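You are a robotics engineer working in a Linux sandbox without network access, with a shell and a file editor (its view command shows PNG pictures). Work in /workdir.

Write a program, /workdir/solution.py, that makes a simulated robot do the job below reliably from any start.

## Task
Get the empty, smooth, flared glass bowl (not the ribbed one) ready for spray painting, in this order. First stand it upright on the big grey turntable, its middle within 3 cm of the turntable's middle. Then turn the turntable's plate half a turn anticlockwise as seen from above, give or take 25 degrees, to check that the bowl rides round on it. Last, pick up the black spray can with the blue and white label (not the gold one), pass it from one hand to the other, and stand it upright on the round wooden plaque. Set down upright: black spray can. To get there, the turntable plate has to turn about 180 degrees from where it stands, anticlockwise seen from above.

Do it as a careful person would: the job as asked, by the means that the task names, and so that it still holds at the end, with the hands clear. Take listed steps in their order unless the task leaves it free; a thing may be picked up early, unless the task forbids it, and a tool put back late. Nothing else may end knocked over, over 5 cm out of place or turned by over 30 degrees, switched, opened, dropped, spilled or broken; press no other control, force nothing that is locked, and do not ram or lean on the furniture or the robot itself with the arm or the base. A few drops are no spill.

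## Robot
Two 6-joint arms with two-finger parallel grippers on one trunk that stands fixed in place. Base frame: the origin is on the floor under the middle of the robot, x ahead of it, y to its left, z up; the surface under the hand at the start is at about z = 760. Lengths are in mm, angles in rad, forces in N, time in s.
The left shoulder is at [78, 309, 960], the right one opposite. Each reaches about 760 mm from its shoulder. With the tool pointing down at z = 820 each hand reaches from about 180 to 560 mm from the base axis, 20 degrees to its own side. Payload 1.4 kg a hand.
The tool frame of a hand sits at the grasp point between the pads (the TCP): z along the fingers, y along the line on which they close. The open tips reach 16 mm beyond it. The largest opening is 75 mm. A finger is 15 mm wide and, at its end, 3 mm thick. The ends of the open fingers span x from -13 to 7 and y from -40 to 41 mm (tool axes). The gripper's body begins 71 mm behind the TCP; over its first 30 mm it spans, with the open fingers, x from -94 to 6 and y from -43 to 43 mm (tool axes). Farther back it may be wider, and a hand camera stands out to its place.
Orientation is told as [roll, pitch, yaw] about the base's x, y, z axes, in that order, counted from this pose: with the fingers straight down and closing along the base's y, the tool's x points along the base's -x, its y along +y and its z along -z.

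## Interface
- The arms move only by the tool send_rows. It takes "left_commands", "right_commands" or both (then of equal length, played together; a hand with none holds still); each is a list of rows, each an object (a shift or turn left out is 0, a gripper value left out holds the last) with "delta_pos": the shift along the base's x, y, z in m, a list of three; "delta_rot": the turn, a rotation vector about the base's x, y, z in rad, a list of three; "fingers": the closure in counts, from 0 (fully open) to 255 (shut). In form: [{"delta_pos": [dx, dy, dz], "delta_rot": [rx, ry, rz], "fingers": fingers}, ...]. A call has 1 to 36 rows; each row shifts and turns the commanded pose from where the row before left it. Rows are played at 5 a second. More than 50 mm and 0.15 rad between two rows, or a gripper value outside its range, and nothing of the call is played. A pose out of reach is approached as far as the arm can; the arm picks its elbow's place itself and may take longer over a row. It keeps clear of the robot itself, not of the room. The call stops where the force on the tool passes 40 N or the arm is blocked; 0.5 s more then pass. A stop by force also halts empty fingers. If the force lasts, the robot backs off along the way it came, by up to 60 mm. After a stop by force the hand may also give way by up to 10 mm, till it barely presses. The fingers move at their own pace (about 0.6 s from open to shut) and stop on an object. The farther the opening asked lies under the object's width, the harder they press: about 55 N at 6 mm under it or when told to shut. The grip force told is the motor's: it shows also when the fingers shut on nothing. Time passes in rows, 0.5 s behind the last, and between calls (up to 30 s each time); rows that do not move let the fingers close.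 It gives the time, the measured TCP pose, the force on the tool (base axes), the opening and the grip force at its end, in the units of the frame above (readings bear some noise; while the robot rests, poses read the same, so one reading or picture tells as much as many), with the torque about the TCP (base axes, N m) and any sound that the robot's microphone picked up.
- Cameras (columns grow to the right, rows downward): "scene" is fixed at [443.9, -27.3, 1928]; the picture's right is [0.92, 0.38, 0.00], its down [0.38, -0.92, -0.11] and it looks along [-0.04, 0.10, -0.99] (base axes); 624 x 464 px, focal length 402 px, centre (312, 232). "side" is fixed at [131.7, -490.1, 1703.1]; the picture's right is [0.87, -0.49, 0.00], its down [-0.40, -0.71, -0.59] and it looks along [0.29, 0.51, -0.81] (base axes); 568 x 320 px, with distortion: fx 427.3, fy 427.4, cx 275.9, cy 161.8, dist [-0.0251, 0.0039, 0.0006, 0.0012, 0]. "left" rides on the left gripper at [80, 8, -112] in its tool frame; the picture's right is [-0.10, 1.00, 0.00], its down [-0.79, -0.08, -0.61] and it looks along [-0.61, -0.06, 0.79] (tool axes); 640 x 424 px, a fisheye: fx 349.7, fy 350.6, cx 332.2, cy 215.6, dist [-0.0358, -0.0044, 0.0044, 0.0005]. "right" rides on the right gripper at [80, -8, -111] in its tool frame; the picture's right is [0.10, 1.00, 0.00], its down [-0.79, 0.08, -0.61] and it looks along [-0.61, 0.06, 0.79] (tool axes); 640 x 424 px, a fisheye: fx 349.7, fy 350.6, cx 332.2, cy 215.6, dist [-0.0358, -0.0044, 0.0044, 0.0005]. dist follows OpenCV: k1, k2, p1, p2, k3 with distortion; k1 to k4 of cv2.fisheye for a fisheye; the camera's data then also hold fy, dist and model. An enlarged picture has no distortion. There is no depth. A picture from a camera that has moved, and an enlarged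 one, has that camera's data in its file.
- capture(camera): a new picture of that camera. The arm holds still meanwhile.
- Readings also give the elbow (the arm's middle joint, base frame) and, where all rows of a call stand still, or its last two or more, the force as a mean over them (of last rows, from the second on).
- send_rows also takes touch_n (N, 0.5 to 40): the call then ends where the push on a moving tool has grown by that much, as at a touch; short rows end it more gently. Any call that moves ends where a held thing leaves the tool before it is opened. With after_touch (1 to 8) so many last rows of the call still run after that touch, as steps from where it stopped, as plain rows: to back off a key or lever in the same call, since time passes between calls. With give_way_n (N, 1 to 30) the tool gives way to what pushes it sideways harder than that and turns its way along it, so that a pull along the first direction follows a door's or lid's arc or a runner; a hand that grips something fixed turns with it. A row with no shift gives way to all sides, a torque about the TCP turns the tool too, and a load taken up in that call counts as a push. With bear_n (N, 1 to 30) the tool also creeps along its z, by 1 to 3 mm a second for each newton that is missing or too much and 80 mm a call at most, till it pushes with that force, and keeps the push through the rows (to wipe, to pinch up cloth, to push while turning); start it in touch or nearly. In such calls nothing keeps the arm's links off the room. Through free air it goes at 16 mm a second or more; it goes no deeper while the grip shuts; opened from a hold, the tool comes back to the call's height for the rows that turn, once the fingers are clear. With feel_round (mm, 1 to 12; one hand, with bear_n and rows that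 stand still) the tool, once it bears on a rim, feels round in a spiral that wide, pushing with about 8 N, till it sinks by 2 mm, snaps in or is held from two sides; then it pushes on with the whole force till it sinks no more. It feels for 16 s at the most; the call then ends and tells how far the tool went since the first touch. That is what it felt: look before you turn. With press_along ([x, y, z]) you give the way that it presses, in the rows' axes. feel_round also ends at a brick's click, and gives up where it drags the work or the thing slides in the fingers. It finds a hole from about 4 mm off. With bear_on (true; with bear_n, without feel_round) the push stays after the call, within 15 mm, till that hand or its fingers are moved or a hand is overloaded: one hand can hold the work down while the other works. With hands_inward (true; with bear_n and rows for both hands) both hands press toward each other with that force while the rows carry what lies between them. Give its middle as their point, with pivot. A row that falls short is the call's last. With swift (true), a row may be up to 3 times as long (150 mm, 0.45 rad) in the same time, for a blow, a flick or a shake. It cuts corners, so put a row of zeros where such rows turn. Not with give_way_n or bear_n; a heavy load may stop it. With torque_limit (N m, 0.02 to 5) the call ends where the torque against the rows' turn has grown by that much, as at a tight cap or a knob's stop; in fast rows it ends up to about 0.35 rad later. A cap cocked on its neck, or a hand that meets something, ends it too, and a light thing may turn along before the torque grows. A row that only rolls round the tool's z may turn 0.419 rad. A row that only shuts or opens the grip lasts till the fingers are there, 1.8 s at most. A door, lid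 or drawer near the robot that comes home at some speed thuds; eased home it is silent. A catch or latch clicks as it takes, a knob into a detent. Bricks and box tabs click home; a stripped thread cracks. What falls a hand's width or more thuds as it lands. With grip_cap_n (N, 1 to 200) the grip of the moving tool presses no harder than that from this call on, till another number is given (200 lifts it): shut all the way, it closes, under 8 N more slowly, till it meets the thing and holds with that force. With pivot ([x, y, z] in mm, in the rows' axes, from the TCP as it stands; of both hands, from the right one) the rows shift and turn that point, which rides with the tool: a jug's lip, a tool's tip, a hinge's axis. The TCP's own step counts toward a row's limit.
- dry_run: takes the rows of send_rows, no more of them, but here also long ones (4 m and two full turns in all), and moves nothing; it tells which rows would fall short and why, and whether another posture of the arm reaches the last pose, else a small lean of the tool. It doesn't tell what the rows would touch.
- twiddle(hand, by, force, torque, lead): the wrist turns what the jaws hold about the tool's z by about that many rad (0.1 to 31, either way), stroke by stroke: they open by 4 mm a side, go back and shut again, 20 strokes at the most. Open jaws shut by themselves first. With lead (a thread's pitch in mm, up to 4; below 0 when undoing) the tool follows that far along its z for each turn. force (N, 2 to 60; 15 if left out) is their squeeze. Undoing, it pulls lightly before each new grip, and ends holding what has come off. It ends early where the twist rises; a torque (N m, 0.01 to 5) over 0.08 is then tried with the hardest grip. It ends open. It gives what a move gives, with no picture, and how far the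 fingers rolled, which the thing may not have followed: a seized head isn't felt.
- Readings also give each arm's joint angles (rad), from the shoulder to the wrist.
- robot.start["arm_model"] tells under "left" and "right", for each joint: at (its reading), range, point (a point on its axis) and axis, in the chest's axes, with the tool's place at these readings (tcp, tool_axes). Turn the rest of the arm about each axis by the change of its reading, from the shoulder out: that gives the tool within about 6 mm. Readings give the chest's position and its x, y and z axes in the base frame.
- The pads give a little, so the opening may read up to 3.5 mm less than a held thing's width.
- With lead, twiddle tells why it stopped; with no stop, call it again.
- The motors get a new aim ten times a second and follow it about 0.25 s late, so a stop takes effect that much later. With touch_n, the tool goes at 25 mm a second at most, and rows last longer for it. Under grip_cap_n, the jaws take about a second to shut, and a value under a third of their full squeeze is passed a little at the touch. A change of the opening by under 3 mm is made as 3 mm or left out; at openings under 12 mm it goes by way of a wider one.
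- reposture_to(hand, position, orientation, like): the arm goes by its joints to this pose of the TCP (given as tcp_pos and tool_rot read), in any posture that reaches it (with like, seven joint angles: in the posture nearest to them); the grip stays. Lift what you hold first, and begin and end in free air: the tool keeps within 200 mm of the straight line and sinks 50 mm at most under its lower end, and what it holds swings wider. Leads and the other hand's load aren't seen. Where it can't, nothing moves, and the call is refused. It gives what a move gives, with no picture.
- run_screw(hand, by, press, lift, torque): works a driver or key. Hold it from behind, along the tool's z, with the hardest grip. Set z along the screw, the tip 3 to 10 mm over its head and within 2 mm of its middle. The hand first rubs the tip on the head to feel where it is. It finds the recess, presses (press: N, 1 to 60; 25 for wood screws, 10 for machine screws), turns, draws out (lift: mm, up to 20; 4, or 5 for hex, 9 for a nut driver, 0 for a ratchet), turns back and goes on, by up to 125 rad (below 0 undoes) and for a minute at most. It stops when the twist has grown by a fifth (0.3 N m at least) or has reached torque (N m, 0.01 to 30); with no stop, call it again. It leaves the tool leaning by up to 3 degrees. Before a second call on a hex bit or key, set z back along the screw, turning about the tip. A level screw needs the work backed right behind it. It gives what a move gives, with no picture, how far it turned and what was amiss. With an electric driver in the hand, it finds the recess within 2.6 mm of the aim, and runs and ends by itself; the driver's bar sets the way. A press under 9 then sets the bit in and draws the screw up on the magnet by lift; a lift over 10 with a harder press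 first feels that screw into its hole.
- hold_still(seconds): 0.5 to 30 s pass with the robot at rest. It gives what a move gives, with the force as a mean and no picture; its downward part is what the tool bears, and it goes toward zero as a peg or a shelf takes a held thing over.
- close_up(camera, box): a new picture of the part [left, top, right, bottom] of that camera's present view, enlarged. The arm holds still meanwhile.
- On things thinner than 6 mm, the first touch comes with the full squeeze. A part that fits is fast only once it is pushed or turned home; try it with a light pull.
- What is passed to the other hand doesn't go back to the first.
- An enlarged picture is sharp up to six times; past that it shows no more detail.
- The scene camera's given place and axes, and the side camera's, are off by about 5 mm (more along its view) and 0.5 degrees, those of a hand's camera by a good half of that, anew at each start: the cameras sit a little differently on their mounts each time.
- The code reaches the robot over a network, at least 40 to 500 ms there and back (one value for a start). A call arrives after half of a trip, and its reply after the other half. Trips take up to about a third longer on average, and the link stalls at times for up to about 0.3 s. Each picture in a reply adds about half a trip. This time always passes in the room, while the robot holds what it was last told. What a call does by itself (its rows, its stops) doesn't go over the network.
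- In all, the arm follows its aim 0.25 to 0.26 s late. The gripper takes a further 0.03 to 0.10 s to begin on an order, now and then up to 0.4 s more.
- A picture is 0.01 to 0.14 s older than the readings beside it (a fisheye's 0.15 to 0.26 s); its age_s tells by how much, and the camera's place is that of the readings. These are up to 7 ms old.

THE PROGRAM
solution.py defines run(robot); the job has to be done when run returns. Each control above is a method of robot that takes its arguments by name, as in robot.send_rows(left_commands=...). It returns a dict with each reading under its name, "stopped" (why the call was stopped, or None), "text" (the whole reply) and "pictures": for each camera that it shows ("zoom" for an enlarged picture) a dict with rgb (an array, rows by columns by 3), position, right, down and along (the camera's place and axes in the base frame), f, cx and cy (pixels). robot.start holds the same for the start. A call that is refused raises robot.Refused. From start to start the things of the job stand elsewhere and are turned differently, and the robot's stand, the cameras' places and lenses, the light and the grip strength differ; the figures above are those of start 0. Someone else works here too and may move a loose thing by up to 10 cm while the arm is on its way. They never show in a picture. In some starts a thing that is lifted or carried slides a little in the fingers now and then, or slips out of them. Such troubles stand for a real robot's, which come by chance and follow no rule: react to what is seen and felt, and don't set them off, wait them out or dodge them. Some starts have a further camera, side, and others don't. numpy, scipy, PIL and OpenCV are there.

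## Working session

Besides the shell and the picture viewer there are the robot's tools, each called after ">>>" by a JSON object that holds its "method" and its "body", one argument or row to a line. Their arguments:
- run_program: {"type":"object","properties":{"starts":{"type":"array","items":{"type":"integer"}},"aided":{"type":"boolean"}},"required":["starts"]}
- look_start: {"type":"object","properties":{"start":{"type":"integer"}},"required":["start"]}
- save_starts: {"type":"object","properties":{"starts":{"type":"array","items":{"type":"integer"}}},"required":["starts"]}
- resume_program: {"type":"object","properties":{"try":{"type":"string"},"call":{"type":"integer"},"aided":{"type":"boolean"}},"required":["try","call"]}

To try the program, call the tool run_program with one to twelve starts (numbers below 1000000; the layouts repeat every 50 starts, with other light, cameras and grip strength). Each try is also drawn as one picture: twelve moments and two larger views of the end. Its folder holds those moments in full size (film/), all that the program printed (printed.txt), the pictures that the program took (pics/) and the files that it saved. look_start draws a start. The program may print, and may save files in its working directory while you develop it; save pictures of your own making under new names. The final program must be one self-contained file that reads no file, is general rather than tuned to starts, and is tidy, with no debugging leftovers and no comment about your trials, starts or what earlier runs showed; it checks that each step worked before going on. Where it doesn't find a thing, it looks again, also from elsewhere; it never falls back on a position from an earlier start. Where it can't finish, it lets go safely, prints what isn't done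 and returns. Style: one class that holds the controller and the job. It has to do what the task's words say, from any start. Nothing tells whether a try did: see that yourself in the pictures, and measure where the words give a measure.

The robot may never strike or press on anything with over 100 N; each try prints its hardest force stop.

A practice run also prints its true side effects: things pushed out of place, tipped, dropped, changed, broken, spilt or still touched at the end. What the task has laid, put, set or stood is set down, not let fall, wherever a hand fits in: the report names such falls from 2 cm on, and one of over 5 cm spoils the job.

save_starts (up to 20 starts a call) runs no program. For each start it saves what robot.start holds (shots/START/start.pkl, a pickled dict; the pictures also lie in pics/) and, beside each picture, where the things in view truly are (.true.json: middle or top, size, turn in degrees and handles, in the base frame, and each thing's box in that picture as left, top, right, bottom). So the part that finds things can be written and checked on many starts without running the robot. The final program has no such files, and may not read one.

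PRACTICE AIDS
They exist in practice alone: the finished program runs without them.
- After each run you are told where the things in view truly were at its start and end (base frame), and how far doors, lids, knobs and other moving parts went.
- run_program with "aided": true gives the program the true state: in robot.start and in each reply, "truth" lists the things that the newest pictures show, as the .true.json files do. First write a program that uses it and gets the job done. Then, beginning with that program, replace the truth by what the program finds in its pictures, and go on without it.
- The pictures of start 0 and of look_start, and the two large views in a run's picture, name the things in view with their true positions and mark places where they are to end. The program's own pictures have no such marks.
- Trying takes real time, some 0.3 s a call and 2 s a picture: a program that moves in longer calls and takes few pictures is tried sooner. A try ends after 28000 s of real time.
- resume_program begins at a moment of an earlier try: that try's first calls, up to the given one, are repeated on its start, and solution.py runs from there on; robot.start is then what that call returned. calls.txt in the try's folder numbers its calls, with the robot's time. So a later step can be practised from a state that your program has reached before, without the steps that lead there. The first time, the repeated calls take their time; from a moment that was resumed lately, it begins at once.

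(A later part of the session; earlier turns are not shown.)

```bash
cd /workdir/dev; ls; cp -r src src_034; wc -l src/*; cat src/00_head.py src/10_kin.py
```

```text
build.py
e1.py
e2.py
e3.py
e31.py
e4.py
ed.py
h_collect.py
h_lead.py
h_probe.py
h_topple.py
h_topple2.py
hook.py
lib.py
mont.py
p2.py
p3.py
p4.py
probe_base.py
replay.py
src
src_015
src_018
src_020
src_021
src_023
src_026
st1.py
st2.py
st3.py
st4.py
st5.py
st6.py
summary.py
t1.py
t10.py
t11.py
t12.py
t13.py
t14.py
t15.py
t16.py
t17.py
t17b.py
t18.py
t19.py
t2.py
t20.py
t21.py
t22.py
t23.py
t24.py
t25.py
t26.py
t27.py
t28.py
t29.py
t3.py
t30.py
t31.py
t32.py
t33.py
t34.py
t35.py
t36.py
t37.py
t38.py
t39.py
t4.py
t40.py
t41.py
t42.py
t43.py
t44.py
t45.py
t46.py
t5.py
t6.py
t7.py
t8.py
t9.py
vis.py
  162 src/00_head.py
  271 src/10_kin.py
  135 src/20_move.py
  255 src/30_vision.py
  117 src/40_scene.py
   85 src/45_survey.py
  187 src/50_plan.py
  334 src/60_job.py
 1546 total
"""Stands the flared glass bowl on the turntable, turns the plate half a turn, then passes the
black spray can from hand to hand and stands it on the wooden plaque.

Lengths are in mm and angles in rad. A pose is a 4 x 4 matrix in the base frame. A thing's pose
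has its origin in the middle of its foot and z along its axis.
"""
import itertools

import cv2
import numpy as np
from numpy import pi, radians
from numpy.linalg import inv, norm
from scipy.ndimage import maximum_filter
from scipy.spatial import Delaunay
from scipy.spatial.distance import cdist
from scipy.spatial.transform import Rotation

# The robot.
SIDE = {"left": 1.0, "right": -1.0}
OTHER = {"left": "right", "right": "left"}
SHOULDER = {hand: np.array([60.0, 300 * side, 960.0]) for hand, side in SIDE.items()}
UPPER_ARM, FOREARM, FOREARM_BEND = 264.0, 252.2, 0.2402
WRIST, HAND, TCP_OFFSET = 73.8, 166.4, 44.1
JOINT_LOW = np.array([-2.58, -1.53, 0.42, -1.536, -1.45, -2.059])
JOINT_HIGH = np.array([2.58, 2.05, 3.05, 1.536, 1.45, 2.059])
SLAB_MIDDLE, SLAB_HALF = np.array([41.5, 0.0, 826.5]), np.array([121.5, 430.0, 33.5])
FINGERS_DOWN = np.diag([-1.0, 1.0, -1.0, 1.0])
OPEN_GAP = 75.0
LARGE_LEAD = 0.115  # a call counts as blocked if it ends with the tool turned much more than this from its command
COMPLIANCE = np.array([10.0, 10.5, 9.0, 78.0, 80.0, 70.0]) * 1e-6  # rad per N mm
FRICTION = np.array([3.0, 8.0, 5.0, 4.0, 4.0, 4.0]) * 1e-3  # the lead at which a joint starts to move

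# The things.
TABLE = 760.0
PLATE_TOP, PLATE_R = 786.0, 119.0
PLAQUE_TOP, PLAQUE_R = 772.0, 60.0
BOWL_R, BOWL_H, BOWL_LEAN = 88.5, 92.5, radians(38)
RIBBED_R, RIBBED_H = 104.0, 87.0
CAN_R, CAN_H, CAN_SHOULDER, CAN_LABEL = 33.0, 227.0, 171.0, 165.0
HEAD_X, HEAD_Y = (-31.0, 19.0), 17.0
TRIGGER = np.array([(-30, 0, 204, 9), (-35, 0, 192, 9), (-39, 0, 182, 8)], float)
FOOT_R = {"plate": 100.0, "plaque": 40.0, "bowl": 40.0, "ribbed": 50.0, "can": 15.0}
WORK = ("plate", "can", "plaque", "bowl")

# The handling.
WEIGHT = {"bowl": 4.7, "can": 5.5}
CENTRE_HEIGHT = {"bowl": 40.0, "can": 105.0}
PLAY = np.array([6.0, 2.5, 6.0, 0.03, 0.03, 0.025])  # how far a load shifts and turns in the fingers, in tool axes
PRESS = 4.0
CARRY_HEIGHT = {"bowl": 24.0, "can": 30.0}
OPENING = {"bowl": 56.0, "can": OPEN_GAP}
STANDOFF = {"bowl": 75.0, "can": 60.0}
ROAM = 350.0  # how far an arm may go beyond the area between the shoulders and the job's things
ROUNDS = 20
STEP = 14.0
TURNS = np.arange(24) * pi / 12

UP = np.array([0.0, 0.0, 1.0])


def unit(v):
    return v / (norm(v, axis=-1, keepdims=True) + 1e-12)


def wrap(angle):
    return (angle + pi) % (2 * pi) - pi


def vec(*parts):
    return np.stack(np.broadcast_arrays(*parts), -1).astype(float)


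def spaced(a, b):
    """Points from a to b, at most a step apart."""
    return np.linspace(a, b, int(norm(b - a) / STEP) + 2)


def pose(place=(0, 0, 0), turn=(0, 0, 0)):
    """Poses from places and rotation vectors."""
    place, turn = np.broadcast_arrays(np.asarray(place, float), np.asarray(turn, float))
    T = np.zeros(place.shape[:-1] + (4, 4))
    T[..., :3, :3] = Rotation.from_rotvec(turn.reshape(-1, 3).copy()).as_matrix().reshape(T[..., :3, :3].shape)
    T[..., :3, 3], T[..., 3, 3] = place, 1
    return T


def spin(angle):
    return pose(turn=vec(0, 0, angle))


def tool(place, heading, tilt, roll):
    """A tool pose that leans from straight down toward a heading and rolls about its fingers."""
    return pose(place) @ spin(heading) @ pose(turn=vec(0, -tilt, 0)) @ FINGERS_DOWN @ spin(roll)


def carry(T, points):
    """Points given in the frames T, in the base frame."""
    return np.asarray(points, float) @ np.swapaxes(T[..., :3, :3], -1, -2) + T[..., None, :3, 3]


def nudge(T, twist):
    """T shifted by twist[:3] and turned about its own origin by twist[3:], in base axes."""
    twist = np.asarray(twist, float)
    moved = pose(turn=twist[..., 3:]) @ T
    moved[..., :3, 3] = T[..., :3, 3] + twist[..., :3]
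    return moved


def between(A, B):
    """The twist that nudges A to B."""
    R = B[..., :3, :3] @ np.swapaxes(A[..., :3, :3], -1, -2)
    turn = Rotation.from_matrix(R.reshape(-1, 3, 3)).as_rotvec().reshape(R.shape[:-1])
    return np.concatenate([B[..., :3, 3] - A[..., :3, 3], turn], -1)


def raised(T, height):
    return pose(vec(0, 0, height)) @ T


def backed(T, distance):
    return T @ pose(vec(0, 0, -distance))


def lean(T):
    return float(np.arccos(np.clip(T[2, 2], -1, 1)))


def lies(T):
    return lean(T) > 0.5


def heading_of(T):
    return np.arctan2(T[..., 1, 0], T[..., 0, 0])


def upright(place, T):
    """The pose at a place that is level and heads like T."""
    return pose(place) @ spin(heading_of(T))


class Setback(Exception):
    """A step did not go as planned: look again and start it over."""


class Job:
    """The controller and the job."""

    def __init__(self, robot):
        self.robot = robot
        self.now = robot.start
        self.rng = np.random.default_rng(0)
        self.command = {hand: self.reading(hand) for hand in SIDE}
        self.sightings = {hand: [] for hand in SIDE}
        self.mount = {}
        self.things = {}
        self.footing = np.zeros((0, 2))
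        self.held = {hand: None for hand in SIDE}
        self.slab = SLAB_MIDDLE.copy()
        self.engaged = {hand: None for hand in SIDE}
        self.burden = {hand: 0.0 for hand in SIDE}
        self.overview = self.first_tick = self.giver = self.receiver = None
        self.turned = 0.0

    # ------------------------------------------------------------------ the arms

    @staticmethod
    def chain(hand, joints):
        """The tool pose, and a point on each joint's axis with that axis."""
        yaw, shoulder, elbow, pitch, swing, roll = np.moveaxis(np.asarray(joints, float), -1, 0)
        out, across = vec(np.cos(yaw), np.sin(yaw), 0), vec(-np.sin(yaw), np.cos(yaw), 0)

        def link(angle):
            return np.sin(angle)[..., None] * out + np.cos(angle)[..., None] * UP

        base = SHOULDER[hand] + 0 * out
        at_shoulder = base + 20 * out
        at_elbow = at_shoulder + UPPER_ARM * link(shoulder)
        at_wrist = at_elbow + FOREARM * link(shoulder + elbow - FOREARM_BEND)
        ahead, hinge = link(shoulder + elbow + pitch), link(shoulder + elbow + pitch + pi / 2)
        at_hand = at_wrist + WRIST * ahead
        z = np.cos(swing)[..., None] * ahead + np.sin(swing)[..., None] * across
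        x = np.cos(roll)[..., None] * hinge + np.sin(roll)[..., None] * np.cross(z, hinge)
        T = np.zeros(yaw.shape + (4, 4))
        T[..., :3, :] = np.stack([x, np.cross(z, x), z, at_hand + HAND * z + TCP_OFFSET * x], -1)
        T[..., 3, 3] = 1
        points = np.stack([base, at_shoulder, at_elbow, at_wrist, at_hand, at_hand], -2)
        return T, points, np.stack([UP + 0 * out, across, across, across, -hinge, z], -2)

    @staticmethod
    def joints(hand, T):
        """The joint angles for tool poses; the elbow's is under its range where they are too far."""
        x, z = T[..., :3, 0], T[..., :3, 2]
        centre = T[..., :3, 3] - HAND * z - TCP_OFFSET * x - SHOULDER[hand]
        yaw = np.arctan2(centre[..., 1], centre[..., 0])
        c, s = np.cos(yaw), np.sin(yaw)
        swing = np.arcsin(np.clip(c * z[..., 1] - s * z[..., 0], -1, 1))
        total = (np.arctan2(c * z[..., 0] + s * z[..., 1], z[..., 2]) + 0.5) % (2 * pi) - 0.5
        u = norm(centre[..., :2], axis=-1) - 20 - WRIST * np.sin(total)
        v = centre[..., 2] - WRIST * np.cos(total)
        cosine = (u * u + v * v - UPPER_ARM ** 2 - FOREARM ** 2) / (2 * UPPER_ARM * FOREARM)
        bend = np.arccos(np.clip(cosine, -1, 1))
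        shoulder = np.arctan2(u, v) - np.arctan2(FOREARM * np.sin(bend), UPPER_ARM + FOREARM * np.cos(bend))
        elbow = bend + FOREARM_BEND
        hinge = vec(np.cos(total) * c, np.cos(total) * s, -np.sin(total))
        roll = np.arctan2((x * np.cross(z, hinge)).sum(-1), (x * hinge).sum(-1))
        return vec(yaw, shoulder, elbow, total - shoulder - elbow, swing, roll)

    def reading(self, hand):
        turn = Rotation.from_euler("xyz", self.now[hand + "_tool_rot"]).as_rotvec()
        return pose(self.now[hand + "_tcp_pos"], turn) @ FINGERS_DOWN

    def gap(self, hand):
        return self.now[hand + "_grip_width"]

    def grips(self, hand):
        return self.now[hand + "_gripper_force"] > 5 and self.gap(hand) > 1

    def error_basis(self, hand, joints):
        """How joint offsets and a shift of the scene's frame, one sigma each, move the tool."""
        T, points, axes = self.chain(hand, joints)
        by_joint = np.concatenate([np.cross(axes, T[..., None, :3, 3] - points), axes], -1)
        by_joint = np.swapaxes(by_joint, -1, -2) * radians([1.0, 2.5, 3.0, 4.0, 2.0, 2.5])
        by_frame = np.broadcast_to(np.eye(6)[:, :3] * [9, 9, 4], by_joint.shape[:-1] + (3,))
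        return np.concatenate([by_joint, by_frame], -1)

    def error(self, hand, read, with_spread=False):
        """The twist from tool poses as read to the true ones: a Gaussian process over the sightings."""
        joints = self.joints(hand, read).reshape(-1, 6)

        def covariance(a, b):
            shared = np.einsum("aik,bjk->aibj", self.error_basis(hand, a), self.error_basis(hand, b))
            apart = cdist(a * [2, 2, 2, 1, 1, 0.5], b * [2, 2, 2, 1, 1, 0.5], "sqeuclidean")
            local = np.einsum("ab,ij->aibj", np.exp(-apart / 1.5), np.diag([4.0] * 3 + [0.012] * 3) ** 2)
            return (shared + local).reshape(6 * len(a), 6 * len(b))

        twist = np.zeros(joints.size)
        spread = covariance(joints, joints) if with_spread else None
        if self.sightings[hand]:
            seen, twists, noises = map(np.array, zip(*self.sightings[hand]))
            among = covariance(seen, seen)
            for i, noise in enumerate(noises):
                stale = np.diag([2.5] * 3 + [0.006] * 3) ** 2 * (i < len(noises) - 1)
                among[6 * i:6 * i + 6, 6 * i:6 * i + 6] += noise + stale
            cross = covariance(joints, seen)
            twist = cross @ np.linalg.solve(among, twists.ravel())
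            if with_spread:
                spread -= cross @ np.linalg.solve(among, cross.T)
        twist = twist.reshape(read.shape[:-2] + (6,))
        return (twist, spread) if with_spread else twist

    def where(self, hand):
        """The best guess of the tool's true pose."""
        read = self.reading(hand)
        return nudge(read, self.error(hand, read))

    def as_read(self, hand, T):
        """What the readings show when the tool truly is at T."""
        read = T
        for _ in range(2):
            read = nudge(T, -self.error(hand, read))
        return read

    # ------------------------------------------------------------------ room to move

    @staticmethod
    def gripper_balls(gap):
        """The gripper as balls (x, y, z, radius) in the tool frame."""
        finger = np.array([(0, 1.5, 12, 5), (-3, 3, 3, 7), (-1, 5, -9, 7), (-14, 5, -8, 7), (-3, 9, -24, 10),
                           (-18, 9, -22, 10), (-32, 9, -24, 9), (-6, 15, -43, 14), (-28, 15, -42, 14),
                           (-52, 14, -46, 13), (-6, 17, -58, 14), (-32, 17, -58, 14), (-58, 15, -60, 14),
                           (-84, 13, -60, 14)]) + [0, gap / 2, 0, 0]
        palm = [(x, y, -76, 15) for x in (-8, -32, -56, -84) for y in (-33, -11, 11, 33)]
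        body = [(-84, 0, -98, 18)] + [(-44, 0, z, 32) for z in (-105, -135, -165, -190)]
        camera = [(5, 0, -123, 10), (30, 0, -123, 10), (55, 0, -123, 12), (88, 0, -122, 22)]
        return np.vstack([finger, finger * [1, -1, 1, 1], palm, body, camera])

    @staticmethod
    def thing_balls(name):
        """A thing that is carried, as balls in its own frame."""
        def hoop(radius, height, size, count):
            turns = np.arange(count) * 2 * pi / count
            return vec(radius * np.cos(turns), radius * np.sin(turns), height, size)

        if name == "can":
            return np.vstack([vec(0, 0, [33, 60, 90, 120, 150, 171, 200], CAN_R), hoop(24, 9, 9, 8)])
        return np.vstack([hoop(28, 12, 12, 8), hoop(45, 55, 22, 10), hoop(73, 80, 20, 12)])

    def balls(self, hand, T, gap=OPEN_GAP, load=None):
        """Middles and radii of the balls that cover an arm at the tool poses T, with its load."""
        _, points, axes = self.chain(hand, self.joints(hand, T))
        shoulder, elbow, wrist, centre = (points[..., i, :] for i in (1, 2, 3, 4))
        above = np.cross(wrist - elbow, axes[..., 2, :]) / FOREARM
        arm = [(centre + 62 * axes[..., 4, :], 44), ((centre + wrist) / 2 + 30 * axes[..., 4, :], 42), (wrist, 46)]
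        arm += [(elbow + t * (wrist - elbow) + k * above, r) for t, k, r in
                ((0, 0, 48), (0.1, 35, 46), (0.3, 40, 38), (0.48, 32, 36), (0.66, 22, 36), (0.84, 10, 38))]
        arm += [(shoulder + t * (elbow - shoulder), 38) for t in (0.15, 0.35, 0.55, 0.75)]
        local = self.gripper_balls(gap)
        if load:
            thing = self.thing_balls(load[0])
            local = np.vstack([local, np.c_[carry(load[1], thing[:, :3]), thing[:, 3]]])
        middles = np.concatenate([carry(T, local[:, :3]), np.stack([p for p, _ in arm], -2)], -2)
        return middles, np.r_[local[:, 3], [r for _, r in arm]]

    def arm_balls(self, hand):
        """The balls that cover an arm and its load where they are now."""
        return self.balls(hand, self.where(hand), self.gap(hand), self.held[hand])

    def posts(self, ignore=()):
        """What stands on the table, as upright cylinders (x, y, radius, bottom, top)."""
        shapes = {"plate": [(PLATE_R + 1, -26, 0)], "plaque": [(PLAQUE_R, 0, 12)],
                  "bowl": [(52, 0, 32), (68, 32, 62), (80, 62, 80), (91, 80, 94)],
                  "ribbed": [(85, 0, 40), (RIBBED_R + 4, 40, 90)], "can": [(CAN_R, 0, CAN_H)]}
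        posts = []
        carried = [load[0] for load in self.held.values() if load]
        for name, T in self.things.items():
            if name in ignore or name in carried:
                continue
            if name == "can" and lies(T):
                posts += [(x, y, CAN_R + 3, TABLE, z + CAN_R) for x, y, z in carry(T, self.thing_balls(name)[:7, :3])]
            else:
                posts += [(T[0, 3], T[1, 3], r, T[2, 3] + low, T[2, 3] + high) for r, low, high in shapes[name]]
        return posts

    def clearance(self, middles, radii, ignore=()):
        """How far balls are from the table, the robot's stand, the things on the table and the unknown room around."""
        x, y, z = np.moveaxis(middles, -1, 0)
        apart = np.minimum(norm(np.maximum(np.abs(middles - self.slab) - SLAB_HALF, 0), axis=-1), np.hypot(x, y) - 50)
        if all(name in self.things for name in WORK):
            ways = vec(np.cos(TURNS), np.sin(TURNS), 0).T
            area = np.array([*SHOULDER.values(), *(self.things[name][:3, 3] for name in WORK)])
            apart = np.minimum(apart, ROAM - (middles @ ways - (area @ ways).max(0)).max(-1))
        if "table" not in ignore:
            apart = np.minimum(apart, z - TABLE)
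        for px, py, r, low, high in self.posts(ignore):
            out, over = np.hypot(x - px, y - py) - r, np.maximum(z - high, low - z)
            apart = np.minimum(apart, np.hypot(np.maximum(out, 0), np.maximum(over, 0)))
        return (apart - radii).min(-1)

    def leeway(self, hand, T):
        """How far tool poses are from the ends of the arm's joints and of its reach, roughly in mm."""
        joints = self.joints(hand, T)
        stretch = (UPPER_ARM + FOREARM) * (0.996 - np.cos((joints[..., 2] - FOREARM_BEND) / 2))
        return np.minimum(200 * np.minimum(joints - JOINT_LOW, JOINT_HIGH - joints).min(-1), stretch)

    def room(self, hand, T, gap=OPEN_GAP, load=None, ignore=(), other=None):
        """The room (mm) that tool poses leave to obstacles, the joints' ends and, counted half, the other arm."""
        flat = T.reshape(-1, 4, 4)
        room = np.full(len(flat), -50.0)
        solved = norm(self.chain(hand, self.joints(hand, flat))[0] - flat, axis=(1, 2)) < 25
        within = np.flatnonzero(solved & (self.leeway(hand, flat) > -30))
        theirs, sizes = other or self.arm_balls(OTHER[hand])
        for near in np.array_split(within, len(within) // 1000 + 1)[:len(within)]:
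            middles, radii = self.balls(hand, flat[near], gap, load)
            camera = len(self.gripper_balls(gap)) - 1
            own = norm(middles[:, -7:] - middles[:, camera, None], axis=-1) - radii[-7:] - radii[camera]
            rooms = [self.leeway(hand, self.as_read(hand, flat[near])), self.clearance(middles, radii, ignore),
                     own.min(-1)]
            if "arm" not in ignore:
                apart = (cdist(middles.reshape(-1, 3), theirs) - sizes).min(-1).reshape(len(middles), -1)
                rooms.append((apart - radii).min(-1) / 2)
            room[near] = np.min(rooms, 0)
        return room.reshape(T.shape[:-2])

    def route(self, hand, ends, poses_of, scale, bounds, want, **room):
        """Tool poses along a clear way between two parameter vectors, or None."""
        ends, bounds = np.array(ends) * scale, np.array(bounds) * scale
        at_ends = self.room(hand, poses_of(ends / scale), **room)
        for share, rounds in ((1, 30), (0.6, 90)):
            def clear(points):
                away = norm(points[..., None, :] - ends, axis=-1)
                need = np.minimum((at_ends - 3 + 0.2 * share * away).min(-1), share * want)
                return self.room(hand, poses_of(points / scale), **room) >= need

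            way = ends if clear(spaced(*ends)).all() else self.grow_way(ends, bounds, clear, rounds)
            if way is not None:
                return poses_of(self.shortened(self.shortened(way[::-1], clear)[::-1], clear) / scale)
        return None

    def grow_way(self, ends, bounds, clear, rounds):
        """Grows a tree of clear steps from each end till they meet. Returns the points on the way, or None."""
        trees = [[end[None]] for end in ends]
        for turn in range(rounds):
            ours, theirs = trees[turn % 2], trees[1 - turn % 2]
            tips, far = (np.array([branch[-1] for branch in tree]) for tree in (ours, theirs))
            sought = np.r_[self.rng.choice(np.argsort(cdist(far, tips).min(1))[:8], 2), self.rng.choice(len(far), 3)]
            scatter = self.rng.normal(size=(15, len(ends[0]))) * self.rng.choice([25, 70, 200], (15, 1))
            aims = np.vstack([far[sought], np.clip(self.rng.choice(tips, 15) + scatter, *bounds)])
            nearest = cdist(aims, tips).argmin(1)
            legs = aims - tips[nearest]
            shares = np.minimum(STEP * np.arange(1, 13) / (norm(legs, axis=1, keepdims=True) + 1e-6), 1)
            points = tips[nearest, None] + shares[..., None] * legs[:, None]
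            for i, count in enumerate(clear(points).cumprod(1).sum(1)):
                if count:
                    ours.append(np.vstack([ours[nearest[i]], points[i, :min(count, (shares[i] < 1).sum() + 1)]]))
                    if i < len(sought) and shares[i, count - 1] == 1:
                        return np.vstack([ours[-1], theirs[sought[i]][::-1]])[::1 - 2 * (turn % 2)]
        return None

    @staticmethod
    def shortened(way, clear):
        """A way with its detours cut by clear straight legs."""
        legs, i = [way[:1]], 0
        while i < len(way) - 1:
            for j in np.unique(np.linspace(i + 1, len(way) - 1, 10).astype(int))[::-1]:
                if j == i + 1 or clear(spaced(way[i], way[j])).all():
                    legs.append(spaced(way[i], way[j])[1:])
                    i = j
                    break
        return np.vstack(legs)

    def free_route(self, hand, goal, want=28, start=None, **room):
        """A way to a tool pose from a start, or from where the hand is, laid out in the joints' space."""
        ends = [self.joints(hand, T) for T in (self.where(hand) if start is None else start, goal)]
        return self.route(hand, ends, lambda joints: self.chain(hand, joints)[0],
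                          np.array([450.0, 450, 350, 220, 200, 110]), (JOINT_LOW, JOINT_HIGH), want, **room)

    def level_route(self, hand, load, start, goal, want=20, **room):
        """A way between two tool poses, low if possible, that only shifts the load and turns it about the vertical."""
        first, last = start @ load[1], goal @ load[1]
        turn = wrap(heading_of(last) - heading_of(first))
        angles = (turn, turn - np.copysign(2 * pi, turn)) if abs(turn) > 1.8 else (turn,)
        low, high = sorted((first[2, 3], last[2, 3]))

        def poses_of(q):
            return pose(q[..., :3]) @ spin(q[..., 3]) @ pose(-first[:3, 3]) @ start

        for headroom, angle in itertools.product((10, 200), angles):
            ends = np.r_[first[:3, 3], 0], np.r_[last[:3, 3], angle]
            bounds = [150, -800, low, -7], [900, 800, high + headroom, 7]
            way = self.route(hand, ends, poses_of, np.array([1.0, 1, 2.5, 170]), bounds, want, load=load, **room)
            if way is not None:
                return way
        return None
```

```bash
cd /workdir/dev; cat src/20_move.py src/30_vision.py
```

```text
    # ------------------------------------------------------------------ moving

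    def send(self, hand, targets, fingers=None):
        """Plays commanded poses as rows, up to one that falls short. A stop or a lost load is a setback."""
        rows, poses = [], [self.command[hand]]
        for target in targets:
            step = between(poses[-1], target)
            count = int(max(norm(step[:3]) / 45, norm(step[3:]) / 0.14)) + 1
            row = {"delta_pos": (step[:3] / count / 1000).tolist(), "delta_rot": (step[3:] / count).tolist()}
            rows += [row] * count
            poses += list(nudge(poses[-1], np.linspace(0, 1, count + 1)[1:, None] * step))
        if fingers is not None:
            rows[0] = {**rows[0], "fingers": fingers}
        for first in range(0, len(rows), 36):
            try:
                self.now = self.robot.send_rows(**{hand + "_commands": rows[first:first + 36]})
            except self.robot.Refused as refusal:
                raise Setback(f"a move was refused: {refusal}") from None
            if self.now["stopped"]:
                self.command[hand], self.burden[hand] = self.reading(hand), 0.0
                raise Setback(f"the {hand} arm was stopped: {self.now['stopped']}")
            self.command[hand] = poses[min(first + 36, len(rows))]
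            for holder, load in self.held.items():
                if load and not self.grips(holder):
                    raise Setback(f"the {load[0]} has slipped out of the {holder} hand")
            if "out of reach" in self.now["text"]:
                joints = self.joints(hand, self.reading(hand))
                self.command[hand] = self.chain(hand, joints + self.sag(hand, joints, self.burden[hand]))[0]
                return

    def sag(self, hand, joints, burden):
        """The lead that the soft joints need to bear so many N of load, or below 0 to press the tips down."""
        T, points, axes = self.chain(hand, joints)
        load = self.held[hand]
        at = carry(T @ load[1], [CENTRE_HEIGHT[load[0]] * UP]) if load else carry(T, [16 * UP])
        return COMPLIANCE * np.cross(axes, at - points)[..., 2] * np.asarray(burden)[..., None]

    def drive(self, hand, targets, burden=None):
        """Makes the readings pass through these poses, leading the joints by their sag and friction."""
        while len(targets) > 34:
            self.drive(hand, targets[:30])
            targets = targets[30:]
        here = self.joints(hand, self.reading(hand))
        lead = self.joints(hand, self.command[hand]) - here - self.sag(hand, here, self.burden[hand])
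        friction = np.clip(lead, -FRICTION, FRICTION)
        burdens = np.linspace(self.burden[hand], self.burden[hand] if burden is None else burden, len(targets) + 1)
        joints = self.joints(hand, targets)
        steps = np.diff(joints, axis=0, prepend=here[None])
        unexplained = (lead - friction) * np.exp(-np.cumsum(norm(steps, axis=1)) / 0.8)[:, None]
        sags = self.sag(hand, joints, burdens[1:])
        commands = joints + sags + unexplained
        for command, step in zip(commands, steps):
            friction = np.clip(friction + 6 * step, -FRICTION, FRICTION)
            command += friction
        if norm(between(targets[-1], self.chain(hand, commands[-1])[0])[3:]) > LARGE_LEAD:
            resting_on_friction = commands[-1] - friction - 0.6 * FRICTION * np.sign(sags[-1])
            commands = np.vstack([commands, commands[-1], resting_on_friction])
        self.burden[hand] = burdens[-1]
        self.send(hand, self.chain(hand, np.clip(commands, JOINT_LOW - 0.04 * (JOINT_LOW > 0), JOINT_HIGH))[0])
        if norm(between(self.reading(hand), targets[-1]) / ([32] * 3 + [0.2] * 3)) > 1:
            raise Setback(f"the {hand} arm is held back")

    @staticmethod
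    def paced(way, speed):
        """The poses of a way, spaced evenly at so many mm a row, with a soft start and end."""
        steps = between(way[:-1], way[1:])
        size = np.maximum(norm(steps[:, :3], axis=-1), 280 * norm(steps[:, 3:], axis=-1)) + 1e-6
        along = np.r_[0, np.cumsum(size)]
        count = int(along[-1] / speed) + 1
        shares = np.r_[0.35, 0.7, np.ones(count), 0.7, 0.45, 0.2] if count > 2 else np.ones(count)
        marks = np.cumsum(shares) / shares.sum() * along[-1]
        i = np.clip(np.searchsorted(along, marks) - 1, 0, len(size) - 1)
        return nudge(way[i], steps[i] * ((marks - along[i]) / size[i])[:, None])

    def follow(self, hand, way, speed):
        """Moves the tool along true poses that begin about where it is."""
        if way is None:
            raise Setback(f"there is no clear way for the {hand} arm")
        self.drive(hand, self.paced(self.as_read(hand, way), speed))

    def anchor(self, hand, shift, turn):
        """Takes the reading of an empty hand at rest for its command, if the two are implausibly far apart."""
        if norm(between(self.reading(hand), self.command[hand]) / ([shift] * 3 + [turn] * 3)) > 1:
            self.command[hand] = self.reading(hand)

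    def travel(self, hand, goal, **room):
        """Moves an empty hand round whatever is in its way."""
        self.anchor(hand, 30, 0.12)
        self.follow(hand, self.free_route(hand, goal, gap=self.gap(hand), **room), 32)

    def glide(self, hand, goal, speed):
        """Moves the tool straight to a true pose."""
        here = self.where(hand)
        self.follow(hand, nudge(here, np.linspace(0, 1, 8)[:, None] * between(here, goal)), speed)

    def settle(self, hand, goal, within, speed=8, tries=3):
        """Glides to a true pose, again where the tool comes to rest too far off."""
        for _ in range(tries):
            miss = between(self.where(hand), goal)
            if norm(miss[:3]) < within and norm(miss[3:]) < within / 100:
                return
            self.glide(hand, goal, speed)

    def bear(self, hand, burden):
        """Eases to another burden without moving."""
        self.drive(hand, np.repeat(self.reading(hand)[None], 5, 0), burden)

    def relax(self, hand):
        """Eases the command to where the tool is, so that it neither bears nor presses. Returns how far it sinks."""
        before, command = self.reading(hand), self.command[hand]
        self.burden[hand] = 0.0
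        self.send(hand, nudge(command, np.linspace(0.2, 1, 5)[:, None] * between(command, before)))
        return before[2, 3] - self.reading(hand)[2, 3]

    def pause(self, hand, rows, fingers=None):
        self.send(hand, np.repeat(self.command[hand][None], rows, 0), fingers)

    def set_gap(self, hand, gap):
        if gap == 0 or abs(gap - self.gap(hand)) > 3:
            self.pause(hand, 5, round(255 * (1 - gap / OPEN_GAP)))

    def rise(self, hand):
        """Lifts a hand from where it starts by leaning the whole arm back."""
        joints = self.joints(hand, self.where(hand)) - np.linspace(0, 0.35, 10)[:, None] * np.eye(6)[1]
        self.follow(hand, self.chain(hand, joints)[0], 25)

    def park(self, hand):
        """Folds an arm out to its side, clear of the table and of the scene camera's view."""
        goal = self.chain(hand, [1.25 * SIDE[hand], -0.35, 1.65, 1.25, 0, 0])[0]
        if not self.things and self.where(hand)[2, 3] < TABLE + CAN_H + 60:
            self.rise(hand)
        if norm(self.where(hand)[:3, 3] - goal[:3, 3]) > 40:
            self.travel(hand, goal)
            self.anchor(hand, 11, 0.045)

    # ------------------------------------------------------------------ pictures

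    @staticmethod
    def picture(raw, camera=None):
        """A picture with its camera's pose (x to the right, y down, z along the view)."""
        if camera is None:
            camera = np.eye(4)
            camera[:3] = np.array([raw["right"], raw["down"], raw["along"], raw["position"]]).T
            camera[:3, :3] = Rotation.from_matrix(camera[:3, :3]).as_matrix()
        return {**raw, "camera": camera, "eye": camera[:3, 3]}

    @staticmethod
    def project(pic, points):
        x, y, z = np.moveaxis((points - pic["eye"]) @ pic["camera"][:3, :3], -1, 0)
        if pic.get("model") == "fisheye":
            r = np.hypot(x, y) + 1e-9
            angle = np.minimum(np.arctan2(r, z), 1.45)
            k = angle * np.polyval(np.r_[pic["dist"][::-1], 1], angle * angle) / r
        else:
            k = 1 / np.maximum(z, 1.0)
        return vec(pic["cx"] + pic["f"] * k * x, pic["cy"] + pic.get("fy", pic["f"]) * k * y)

    @staticmethod
    def sample(image, pixels, outside=0.0):
        """An image's values at pixel places."""
        flat = (pixels - 0.5).astype(np.float32).reshape(-1, 2)
        padded = np.resize(flat, (len(flat) // 1024 + 1, 1024, 2))
        values = cv2.remap(image, padded, None, cv2.INTER_LINEAR, borderValue=(outside,) * 4)
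        return values.reshape((-1,) + image.shape[2:])[:len(flat)].reshape(pixels.shape[:-1] + image.shape[2:])

    @staticmethod
    def edges(rgb, hidden=None):
        """Thin edges, weak and strong alike, as unit vectors of twice their direction."""
        r, g, b = np.moveaxis(cv2.GaussianBlur(rgb.astype(np.float32), (0, 0), 1.0), -1, 0)
        channels = np.dstack([22 * np.sqrt((r + g + b) / 3 + 8), 1.2 * (r - b), 1.2 * g - 0.6 * (r + b)])
        gx, gy = (cv2.Sobel(channels, cv2.CV_32F, i, 1 - i) / 8 for i in (1, 0))
        c, s = (gx * gx - gy * gy).sum(-1), 2 * (gx * gy).sum(-1)
        energy, angle = np.hypot(c, s) + 1e-6, np.arctan2(s, c) / 2
        v, u = np.indices(energy.shape, dtype=np.float32)
        ahead, behind = (cv2.remap(energy, u + k * np.cos(angle), v + k * np.sin(angle), cv2.INTER_LINEAR,
                                   borderMode=cv2.BORDER_REPLICATE) for k in (1, -1))
        weight = ((energy >= ahead) & (energy > behind)) / (energy + max(1.0, 6 * np.percentile(energy, 40)))
        if hidden is not None:
            weight[hidden] = 0
        return np.dstack([weight * c, weight * s]).astype(np.float32)

    # An outline has a row for each point: its place, its tangent and a sideways offset in the view.

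    @staticmethod
    def ring(radius, height, count, offset=0.0):
        turns = np.arange(count) * 2 * pi / count
        c, s = np.cos(turns), np.sin(turns)
        return vec(radius * c, radius * s, height, -s, c, 0, offset)

    @staticmethod
    def polyline(corners, spacing):
        parts = []
        for a, b in zip(np.array(corners, float), np.array(corners[1:], float)):
            count = int(norm(b - a) / spacing) + 1
            shares = (np.arange(count)[:, None] + 0.5) / count
            parts.append(np.c_[a + shares * (b - a), np.tile(np.r_[unit(b - a), 0], (count, 1))])
        return np.vstack(parts)

    def outline(self, name, T, eye):
        """The edges that a thing at the pose T shows to an eye."""
        eye = carry(inv(T), [eye])[0]

        def facing(ring, least=0.0):
            return ring[(unit(ring[:, :3] * [1, 1, 0]) * unit(eye - ring[:, :3])).sum(-1) > least]

        if name == "plate":
            parts = [self.ring(PLATE_R - 0.5, 0, 110), facing(self.ring(PLATE_R + 1, -9, 110), 0.15)]
        elif name == "plaque":
            parts = [self.ring(PLAQUE_R - 7, 12, 30), facing(self.ring(PLAQUE_R, 6, 60), -0.35)]
        elif name in ("bowl", "ribbed"):
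            size = (BOWL_R, BOWL_H) if name == "bowl" else (RIBBED_R, RIBBED_H)
            parts = [self.ring(*size, 100, offset) for offset in (-1.5, 1.5)]
        else:
            parts = [facing(self.ring(CAN_R, height, 50), 0.08) for height in (2, CAN_LABEL)]
            view = eye - CAN_SHOULDER * UP
            sine = min(CAN_R / norm(view), 0.99)
            ball = self.ring(CAN_R * np.sqrt(1 - sine ** 2), CAN_R * sine, 50)
            ball = self.moved(ball, tool(CAN_SHOULDER * UP, np.arctan2(view[1], view[0]), np.arccos(-unit(view)[2]), 0))
            parts.append(ball[(ball[:, 2] > CAN_SHOULDER) & (ball[:, 2] < CAN_SHOULDER + 26)])
            if norm(eye[:2]) > CAN_R + 2:
                for turn in np.arctan2(eye[1], eye[0]) + np.array([-1, 1]) * np.arccos(CAN_R / norm(eye[:2])):
                    side = CAN_R * vec(np.cos(turn), np.sin(turn), 0)
                    parts.append(self.polyline([side + 5 * UP, side + CAN_SHOULDER * UP], 5))
            top = self.polyline(vec(np.take(HEAD_X, [0, 1, 1, 0, 0]), HEAD_Y * np.r_[-1, -1, 1, 1, -1], CAN_H - 1), 3)
            near = (np.cross(top[:, 3:6], UP) * (eye - top[:, :3])).sum(-1) > 0
            past = norm(np.cross(unit(top[:, :3] - eye), view), axis=-1) > CAN_R
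            parts.append(top[(near | (eye[2] > CAN_H)) & (past | (eye[2] > CAN_SHOULDER))])
        return self.moved(np.vstack(parts), T)

    @staticmethod
    def moved(outline, T):
        return np.c_[carry(T, outline[:, :3]), outline[:, 3:6] @ T[:3, :3].T, outline[:, 6]]

    def drawn(self, pic, outline, pivot, twists):
        """Pixels, normals and pixels per mm of an outline that is moved about a pivot by each twist."""
        T = pose(pivot + twists[:, :3], twists[:, 3:])
        points = carry(T, outline[:, :3] - pivot)
        pixels = self.project(pic, points)
        tangent = self.project(pic, carry(T, outline[:, :3] + outline[:, 3:6] - pivot)) - pixels
        normal = unit(tangent)[..., ::-1] * [1, -1]
        pixels += normal * (outline[:, 6] * pic["f"] / norm(points - pic["eye"], axis=-1))[..., None]
        return pixels, normal, norm(tangent, axis=-1)

    def agreement(self, field, pixels, normal):
        """How well the edges at these pixels run across the normals, and how strong they are."""
        c, s = np.moveaxis(self.sample(field, pixels), -1, 0)
        nx, ny = np.moveaxis(normal, -1, 0)
        return c * (nx * nx - ny * ny) + 2 * s * nx * ny, np.hypot(c, s)

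    def align(self, pic, outline, pivot, spread, seeds=1500):
        """Lays an outline on a picture's edges by a twist about a pivot, of this prior covariance.

        Returns the twist, its information matrix, and for each point whether it found an edge
        (nan where it is out of sight)."""
        root = np.linalg.cholesky(spread)
        spacing = np.median(norm(np.diff(outline[:, :3], axis=0), axis=1))
        open_view = (~pic["hidden"]).astype(np.float32)
        pixels, _, scale = self.drawn(pic, outline, pivot, np.zeros((1, 6)))
        weight = np.minimum(scale[0] * spacing / 12, 1) * (self.sample(open_view, pixels[0]) > 0.9)
        every = max(1, len(outline) // 130)
        z = self.rng.normal(size=(seeds, 6))
        pixels, normal, _ = self.drawn(pic, outline[::every], pivot, z @ root.T)
        broad = self.agreement(10 * cv2.GaussianBlur(pic["edges"], (0, 0), 4), pixels, normal)[0]
        z = np.vstack([z[np.argsort(0.25 * (z * z).sum(1) - every * broad @ weight[::every])[:6]], np.zeros(6)])
        fine = 1.75 * cv2.GaussianBlur(pic["edges"], (0, 0), 0.7)
        for reach in (6, 5, 4, 4, 3, 3, 2.5, 2, 2, 1.5, 1.5, 1.2, 1.2):
            offsets, step = np.linspace(-2.5 * reach, 2.5 * reach, int(5 * reach) + 3, retstep=True)
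            pixels, normal, _ = self.drawn(pic, outline, pivot, z @ root.T)
            across, strength = self.agreement(fine, pixels[:, :, None] + offsets[:, None] * normal[:, :, None],
                                              normal[:, :, None])
            response = 4 * np.maximum(across - 0.75 * strength, 0) * np.exp(-0.5 * (offsets / reach) ** 2) * step
            total = response.sum(-1)
            trust = total / (total + 0.3) * weight / reach ** 2
            slopes = np.stack([((self.drawn(pic, outline, pivot, z @ root.T + 0.01 * column)[0] - pixels)
                                * normal).sum(-1) / 0.01 for column in root.T], -1)
            information = np.einsum("mni,mn,mnj->mij", slopes, trust, slopes)
            pull = np.einsum("mni,mn->mi", slopes, trust * (response @ offsets) / (total + 1e-6)) - z
            z = z + np.linalg.solve(information + np.eye(6), pull[..., None])[..., 0]
        found = np.minimum(total / 0.9, 1)
        best = np.argmax(found @ weight - 0.5 * (z * z).sum(1))
        shown = self.sample(open_view, pixels[best]) > 0.9
        return z[best] @ root.T, inv(root).T @ information[best] @ inv(root), np.where(shown, found[best], np.nan)

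    @staticmethod
    def support(found):
        """The share of an outline's visible points that lie on edges; 0 when too few are visible."""
        shown = ~np.isnan(found)
        return float(found[shown].mean()) if shown.sum() >= max(12, 0.15 * len(found)) else 0.0

    # ------------------------------------------------------------------ the hand cameras

    def fit_mount(self, hand, raw):
        """Finds how a hand's camera sits on its mount from the open fingers in its picture."""
        pic = self.picture(raw, inv(self.reading(hand)) @ self.picture(raw)["camera"])
        pic["edges"], pic["hidden"] = self.edges(raw["rgb"]), np.zeros(raw["rgb"].shape[:2], bool)
        finger = np.array([(-33, 37.5, -24), (-15, 37.5, 1), (-2, 37.5, 15), (6, 40, 15), (6, 45, -10), (6, 61, -48)])
        outline = np.vstack([self.polyline(finger * [1, side, 1], 2.5) for side in (1, -1)])
        twist, _, found = self.align(pic, outline, pic["eye"], np.diag([2.0] * 3 + [0.004] * 3) ** 2, 300)
        self.mount[hand] = nudge(pic["camera"], -twist * (self.support(found) > 0.4))

    def hand_picture(self, hand):
        """A new picture from a hand's camera, with the hand's own gripper masked."""
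        self.pause(hand, 1)
        T = self.where(hand)
        pic = self.picture(self.robot.capture(camera=hand)["pictures"][hand], T @ self.mount[hand])
        g = self.gap(hand) / 2
        finger = np.array([(6, g, 16), (-6, g, 16), (6, g + 3, 16), (6, g + 10, -20), (6, g + 26, -50),
                           (6, g + 26, -70), (6, g, -70), (-50, g, -40), (-97, g, -55), (-97, g + 26, -60)])
        palm = list(itertools.product((8, -97), (-48, 0, 48), (-62, -90)))
        own = np.zeros(pic["rgb"].shape[:2], np.uint8)
        for part in (finger, finger * [1, -1, 1], palm):
            cv2.fillConvexPoly(own, cv2.convexHull(self.project(pic, carry(T, part)).astype(np.int32)), 1)
        grey = pic["rgb"].mean(-1)
        dark = (cv2.dilate(own, np.ones((13, 13))) > 0) & (grey < 1.6 * np.median(grey[own > 0]) + 25)
        lens = norm(np.moveaxis(np.indices(grey.shape), 0, -1) - [pic["cy"], pic["cx"]], axis=-1) > 340
        pic["hidden"] = (cv2.dilate((own | dark).astype(np.uint8), np.ones((7, 7))) > 0) | lens
        pic["edges"] = self.edges(pic["rgb"], pic["hidden"])
        pic["tool"] = T
        return pic

    def sight(self, hand, focus=None, at_most=60):
        """Corrects a hand's pose, by at most so many mm, from what its camera shows and most from the focus.

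        Returns whether the focus, or else everything, was found about where it is thought to be."""
        pic = self.hand_picture(hand)
        T, read = pic["tool"], self.reading(hand)
        carried = [load[0] for load in self.held.values() if load]
        names = [name for name in WORK if name in self.things and (name == focus or name not in carried)]
        parts = {name: self.outline(name, self.things[name], pic["eye"]) for name in names}
        spread = self.error(hand, read, True)[1] + np.diag([3.0] * 3 + [0.008] * 3) ** 2
        twist, information, found = self.align(pic, np.vstack(list(parts.values())), T[:3, 3], 1.5 * spread)
        noise = inv(information + np.diag([0.02] * 3 + [5.0] * 3) ** 2)
        better = nudge(T, -twist)
        if focus:
            pic = self.picture(pic, better @ self.mount[hand])
            loose = inv(inv(noise) + inv(spread)) + np.diag([5.0] * 3 + [0.012] * 3) ** 2
            twist, information, found = self.align(pic, self.outline(focus, self.things[focus], pic["eye"]),
                                                   better[:3, 3], loose, 300)
            noise = inv(information + inv(noise + np.diag([5.0] * 3 + [0.012] * 3) ** 2))
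            better = nudge(better, -twist)
        change = between(T, better)
        if (self.support(found) < (0.43 if focus else 0.3) or norm(change[:3]) > at_most
                or change @ np.linalg.solve(spread + noise, change) > 30):
            return False
        noise += np.diag([0.7 if focus else 2.0] * 3 + [0.005] * 3) ** 2
        self.sightings[hand].append((self.joints(hand, read), between(read, better), noise))
        return True

    def sight_load(self, hand):
        """Measures how the held thing sits in the hand."""
        pic = self.hand_picture(hand)
        T, (name, before) = pic["tool"], self.held[hand]
        axes = np.kron(np.eye(2), T[:3, :3])
        seat = before
        for spread in (PLAY, PLAY / 3):
            twist, _, found = self.align(pic, self.outline(name, T @ seat, pic["eye"]), T[:3, 3],
                                         axes @ np.diag(spread) ** 2 @ axes.T)
            seat = inv(T) @ nudge(T, twist) @ seat
        if self.support(found) > 0.3:
            idle_turn = wrap(heading_of(T @ before) - heading_of(T @ seat)) if name == "bowl" else 0
            self.held[hand] = (name, seat @ spin(idle_turn))

    def look_at(self, hand, places, unlike=None):
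        """Takes a hand to a roomy pose from which its camera has a good view of these places."""
        joints = self.rng.uniform([-1.6, -0.5, 0.8, -0.5, -1.0, -1.7], [1.6, 1.1, 2.6, 1.4, 1.0, 1.7], (8000, 6))
        T = self.chain(hand, joints)[0]
        camera = T @ self.mount[hand]
        x, y, z = np.moveaxis(carry(inv(camera), places), -1, 0)
        shown = (z > 120) & (np.abs(x) < 0.7 * z) & (y < -0.08 * z) & (y > -0.5 * z)
        sights = unit(places - camera[:, None, :3, 3])
        worth = shown * np.clip(-sights[..., 2], 0, 0.75) * np.minimum(400 / norm(vec(x, y, z), axis=-1), 1.2)
        for middle, radius in zip(*self.arm_balls(OTHER[hand])):
            ahead = np.maximum(((places - middle) * sights).sum(-1, keepdims=True), 0)
            worth *= np.where(norm(places - ahead * sights - middle, axis=-1) > radius + 15, 1, 0.7)
        worth = worth.sum(-1)
        if unlike is not None:
            worth *= np.minimum(norm(joints - self.joints(hand, unlike), axis=1) / 1.2, 1)
        best = np.argsort(-worth)[:400]
        best = best[(self.room(hand, T[best]) > 50) & (worth[best] > 0)]
        if not len(best):
            raise Setback(f"the {hand} hand finds no place to look from")
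        self.travel(hand, T[best[0]], want=45)

    def calibrate(self, hand):
        """Lets a hand look over the table from two postures, to learn its joints' offsets."""
        marks = np.array([self.things[name][:3, 3] for name in WORK if name in self.things])
        for unlike in (False, True):
            self.look_at(hand, marks, self.where(hand) if unlike else None)
            self.sight(hand)
```

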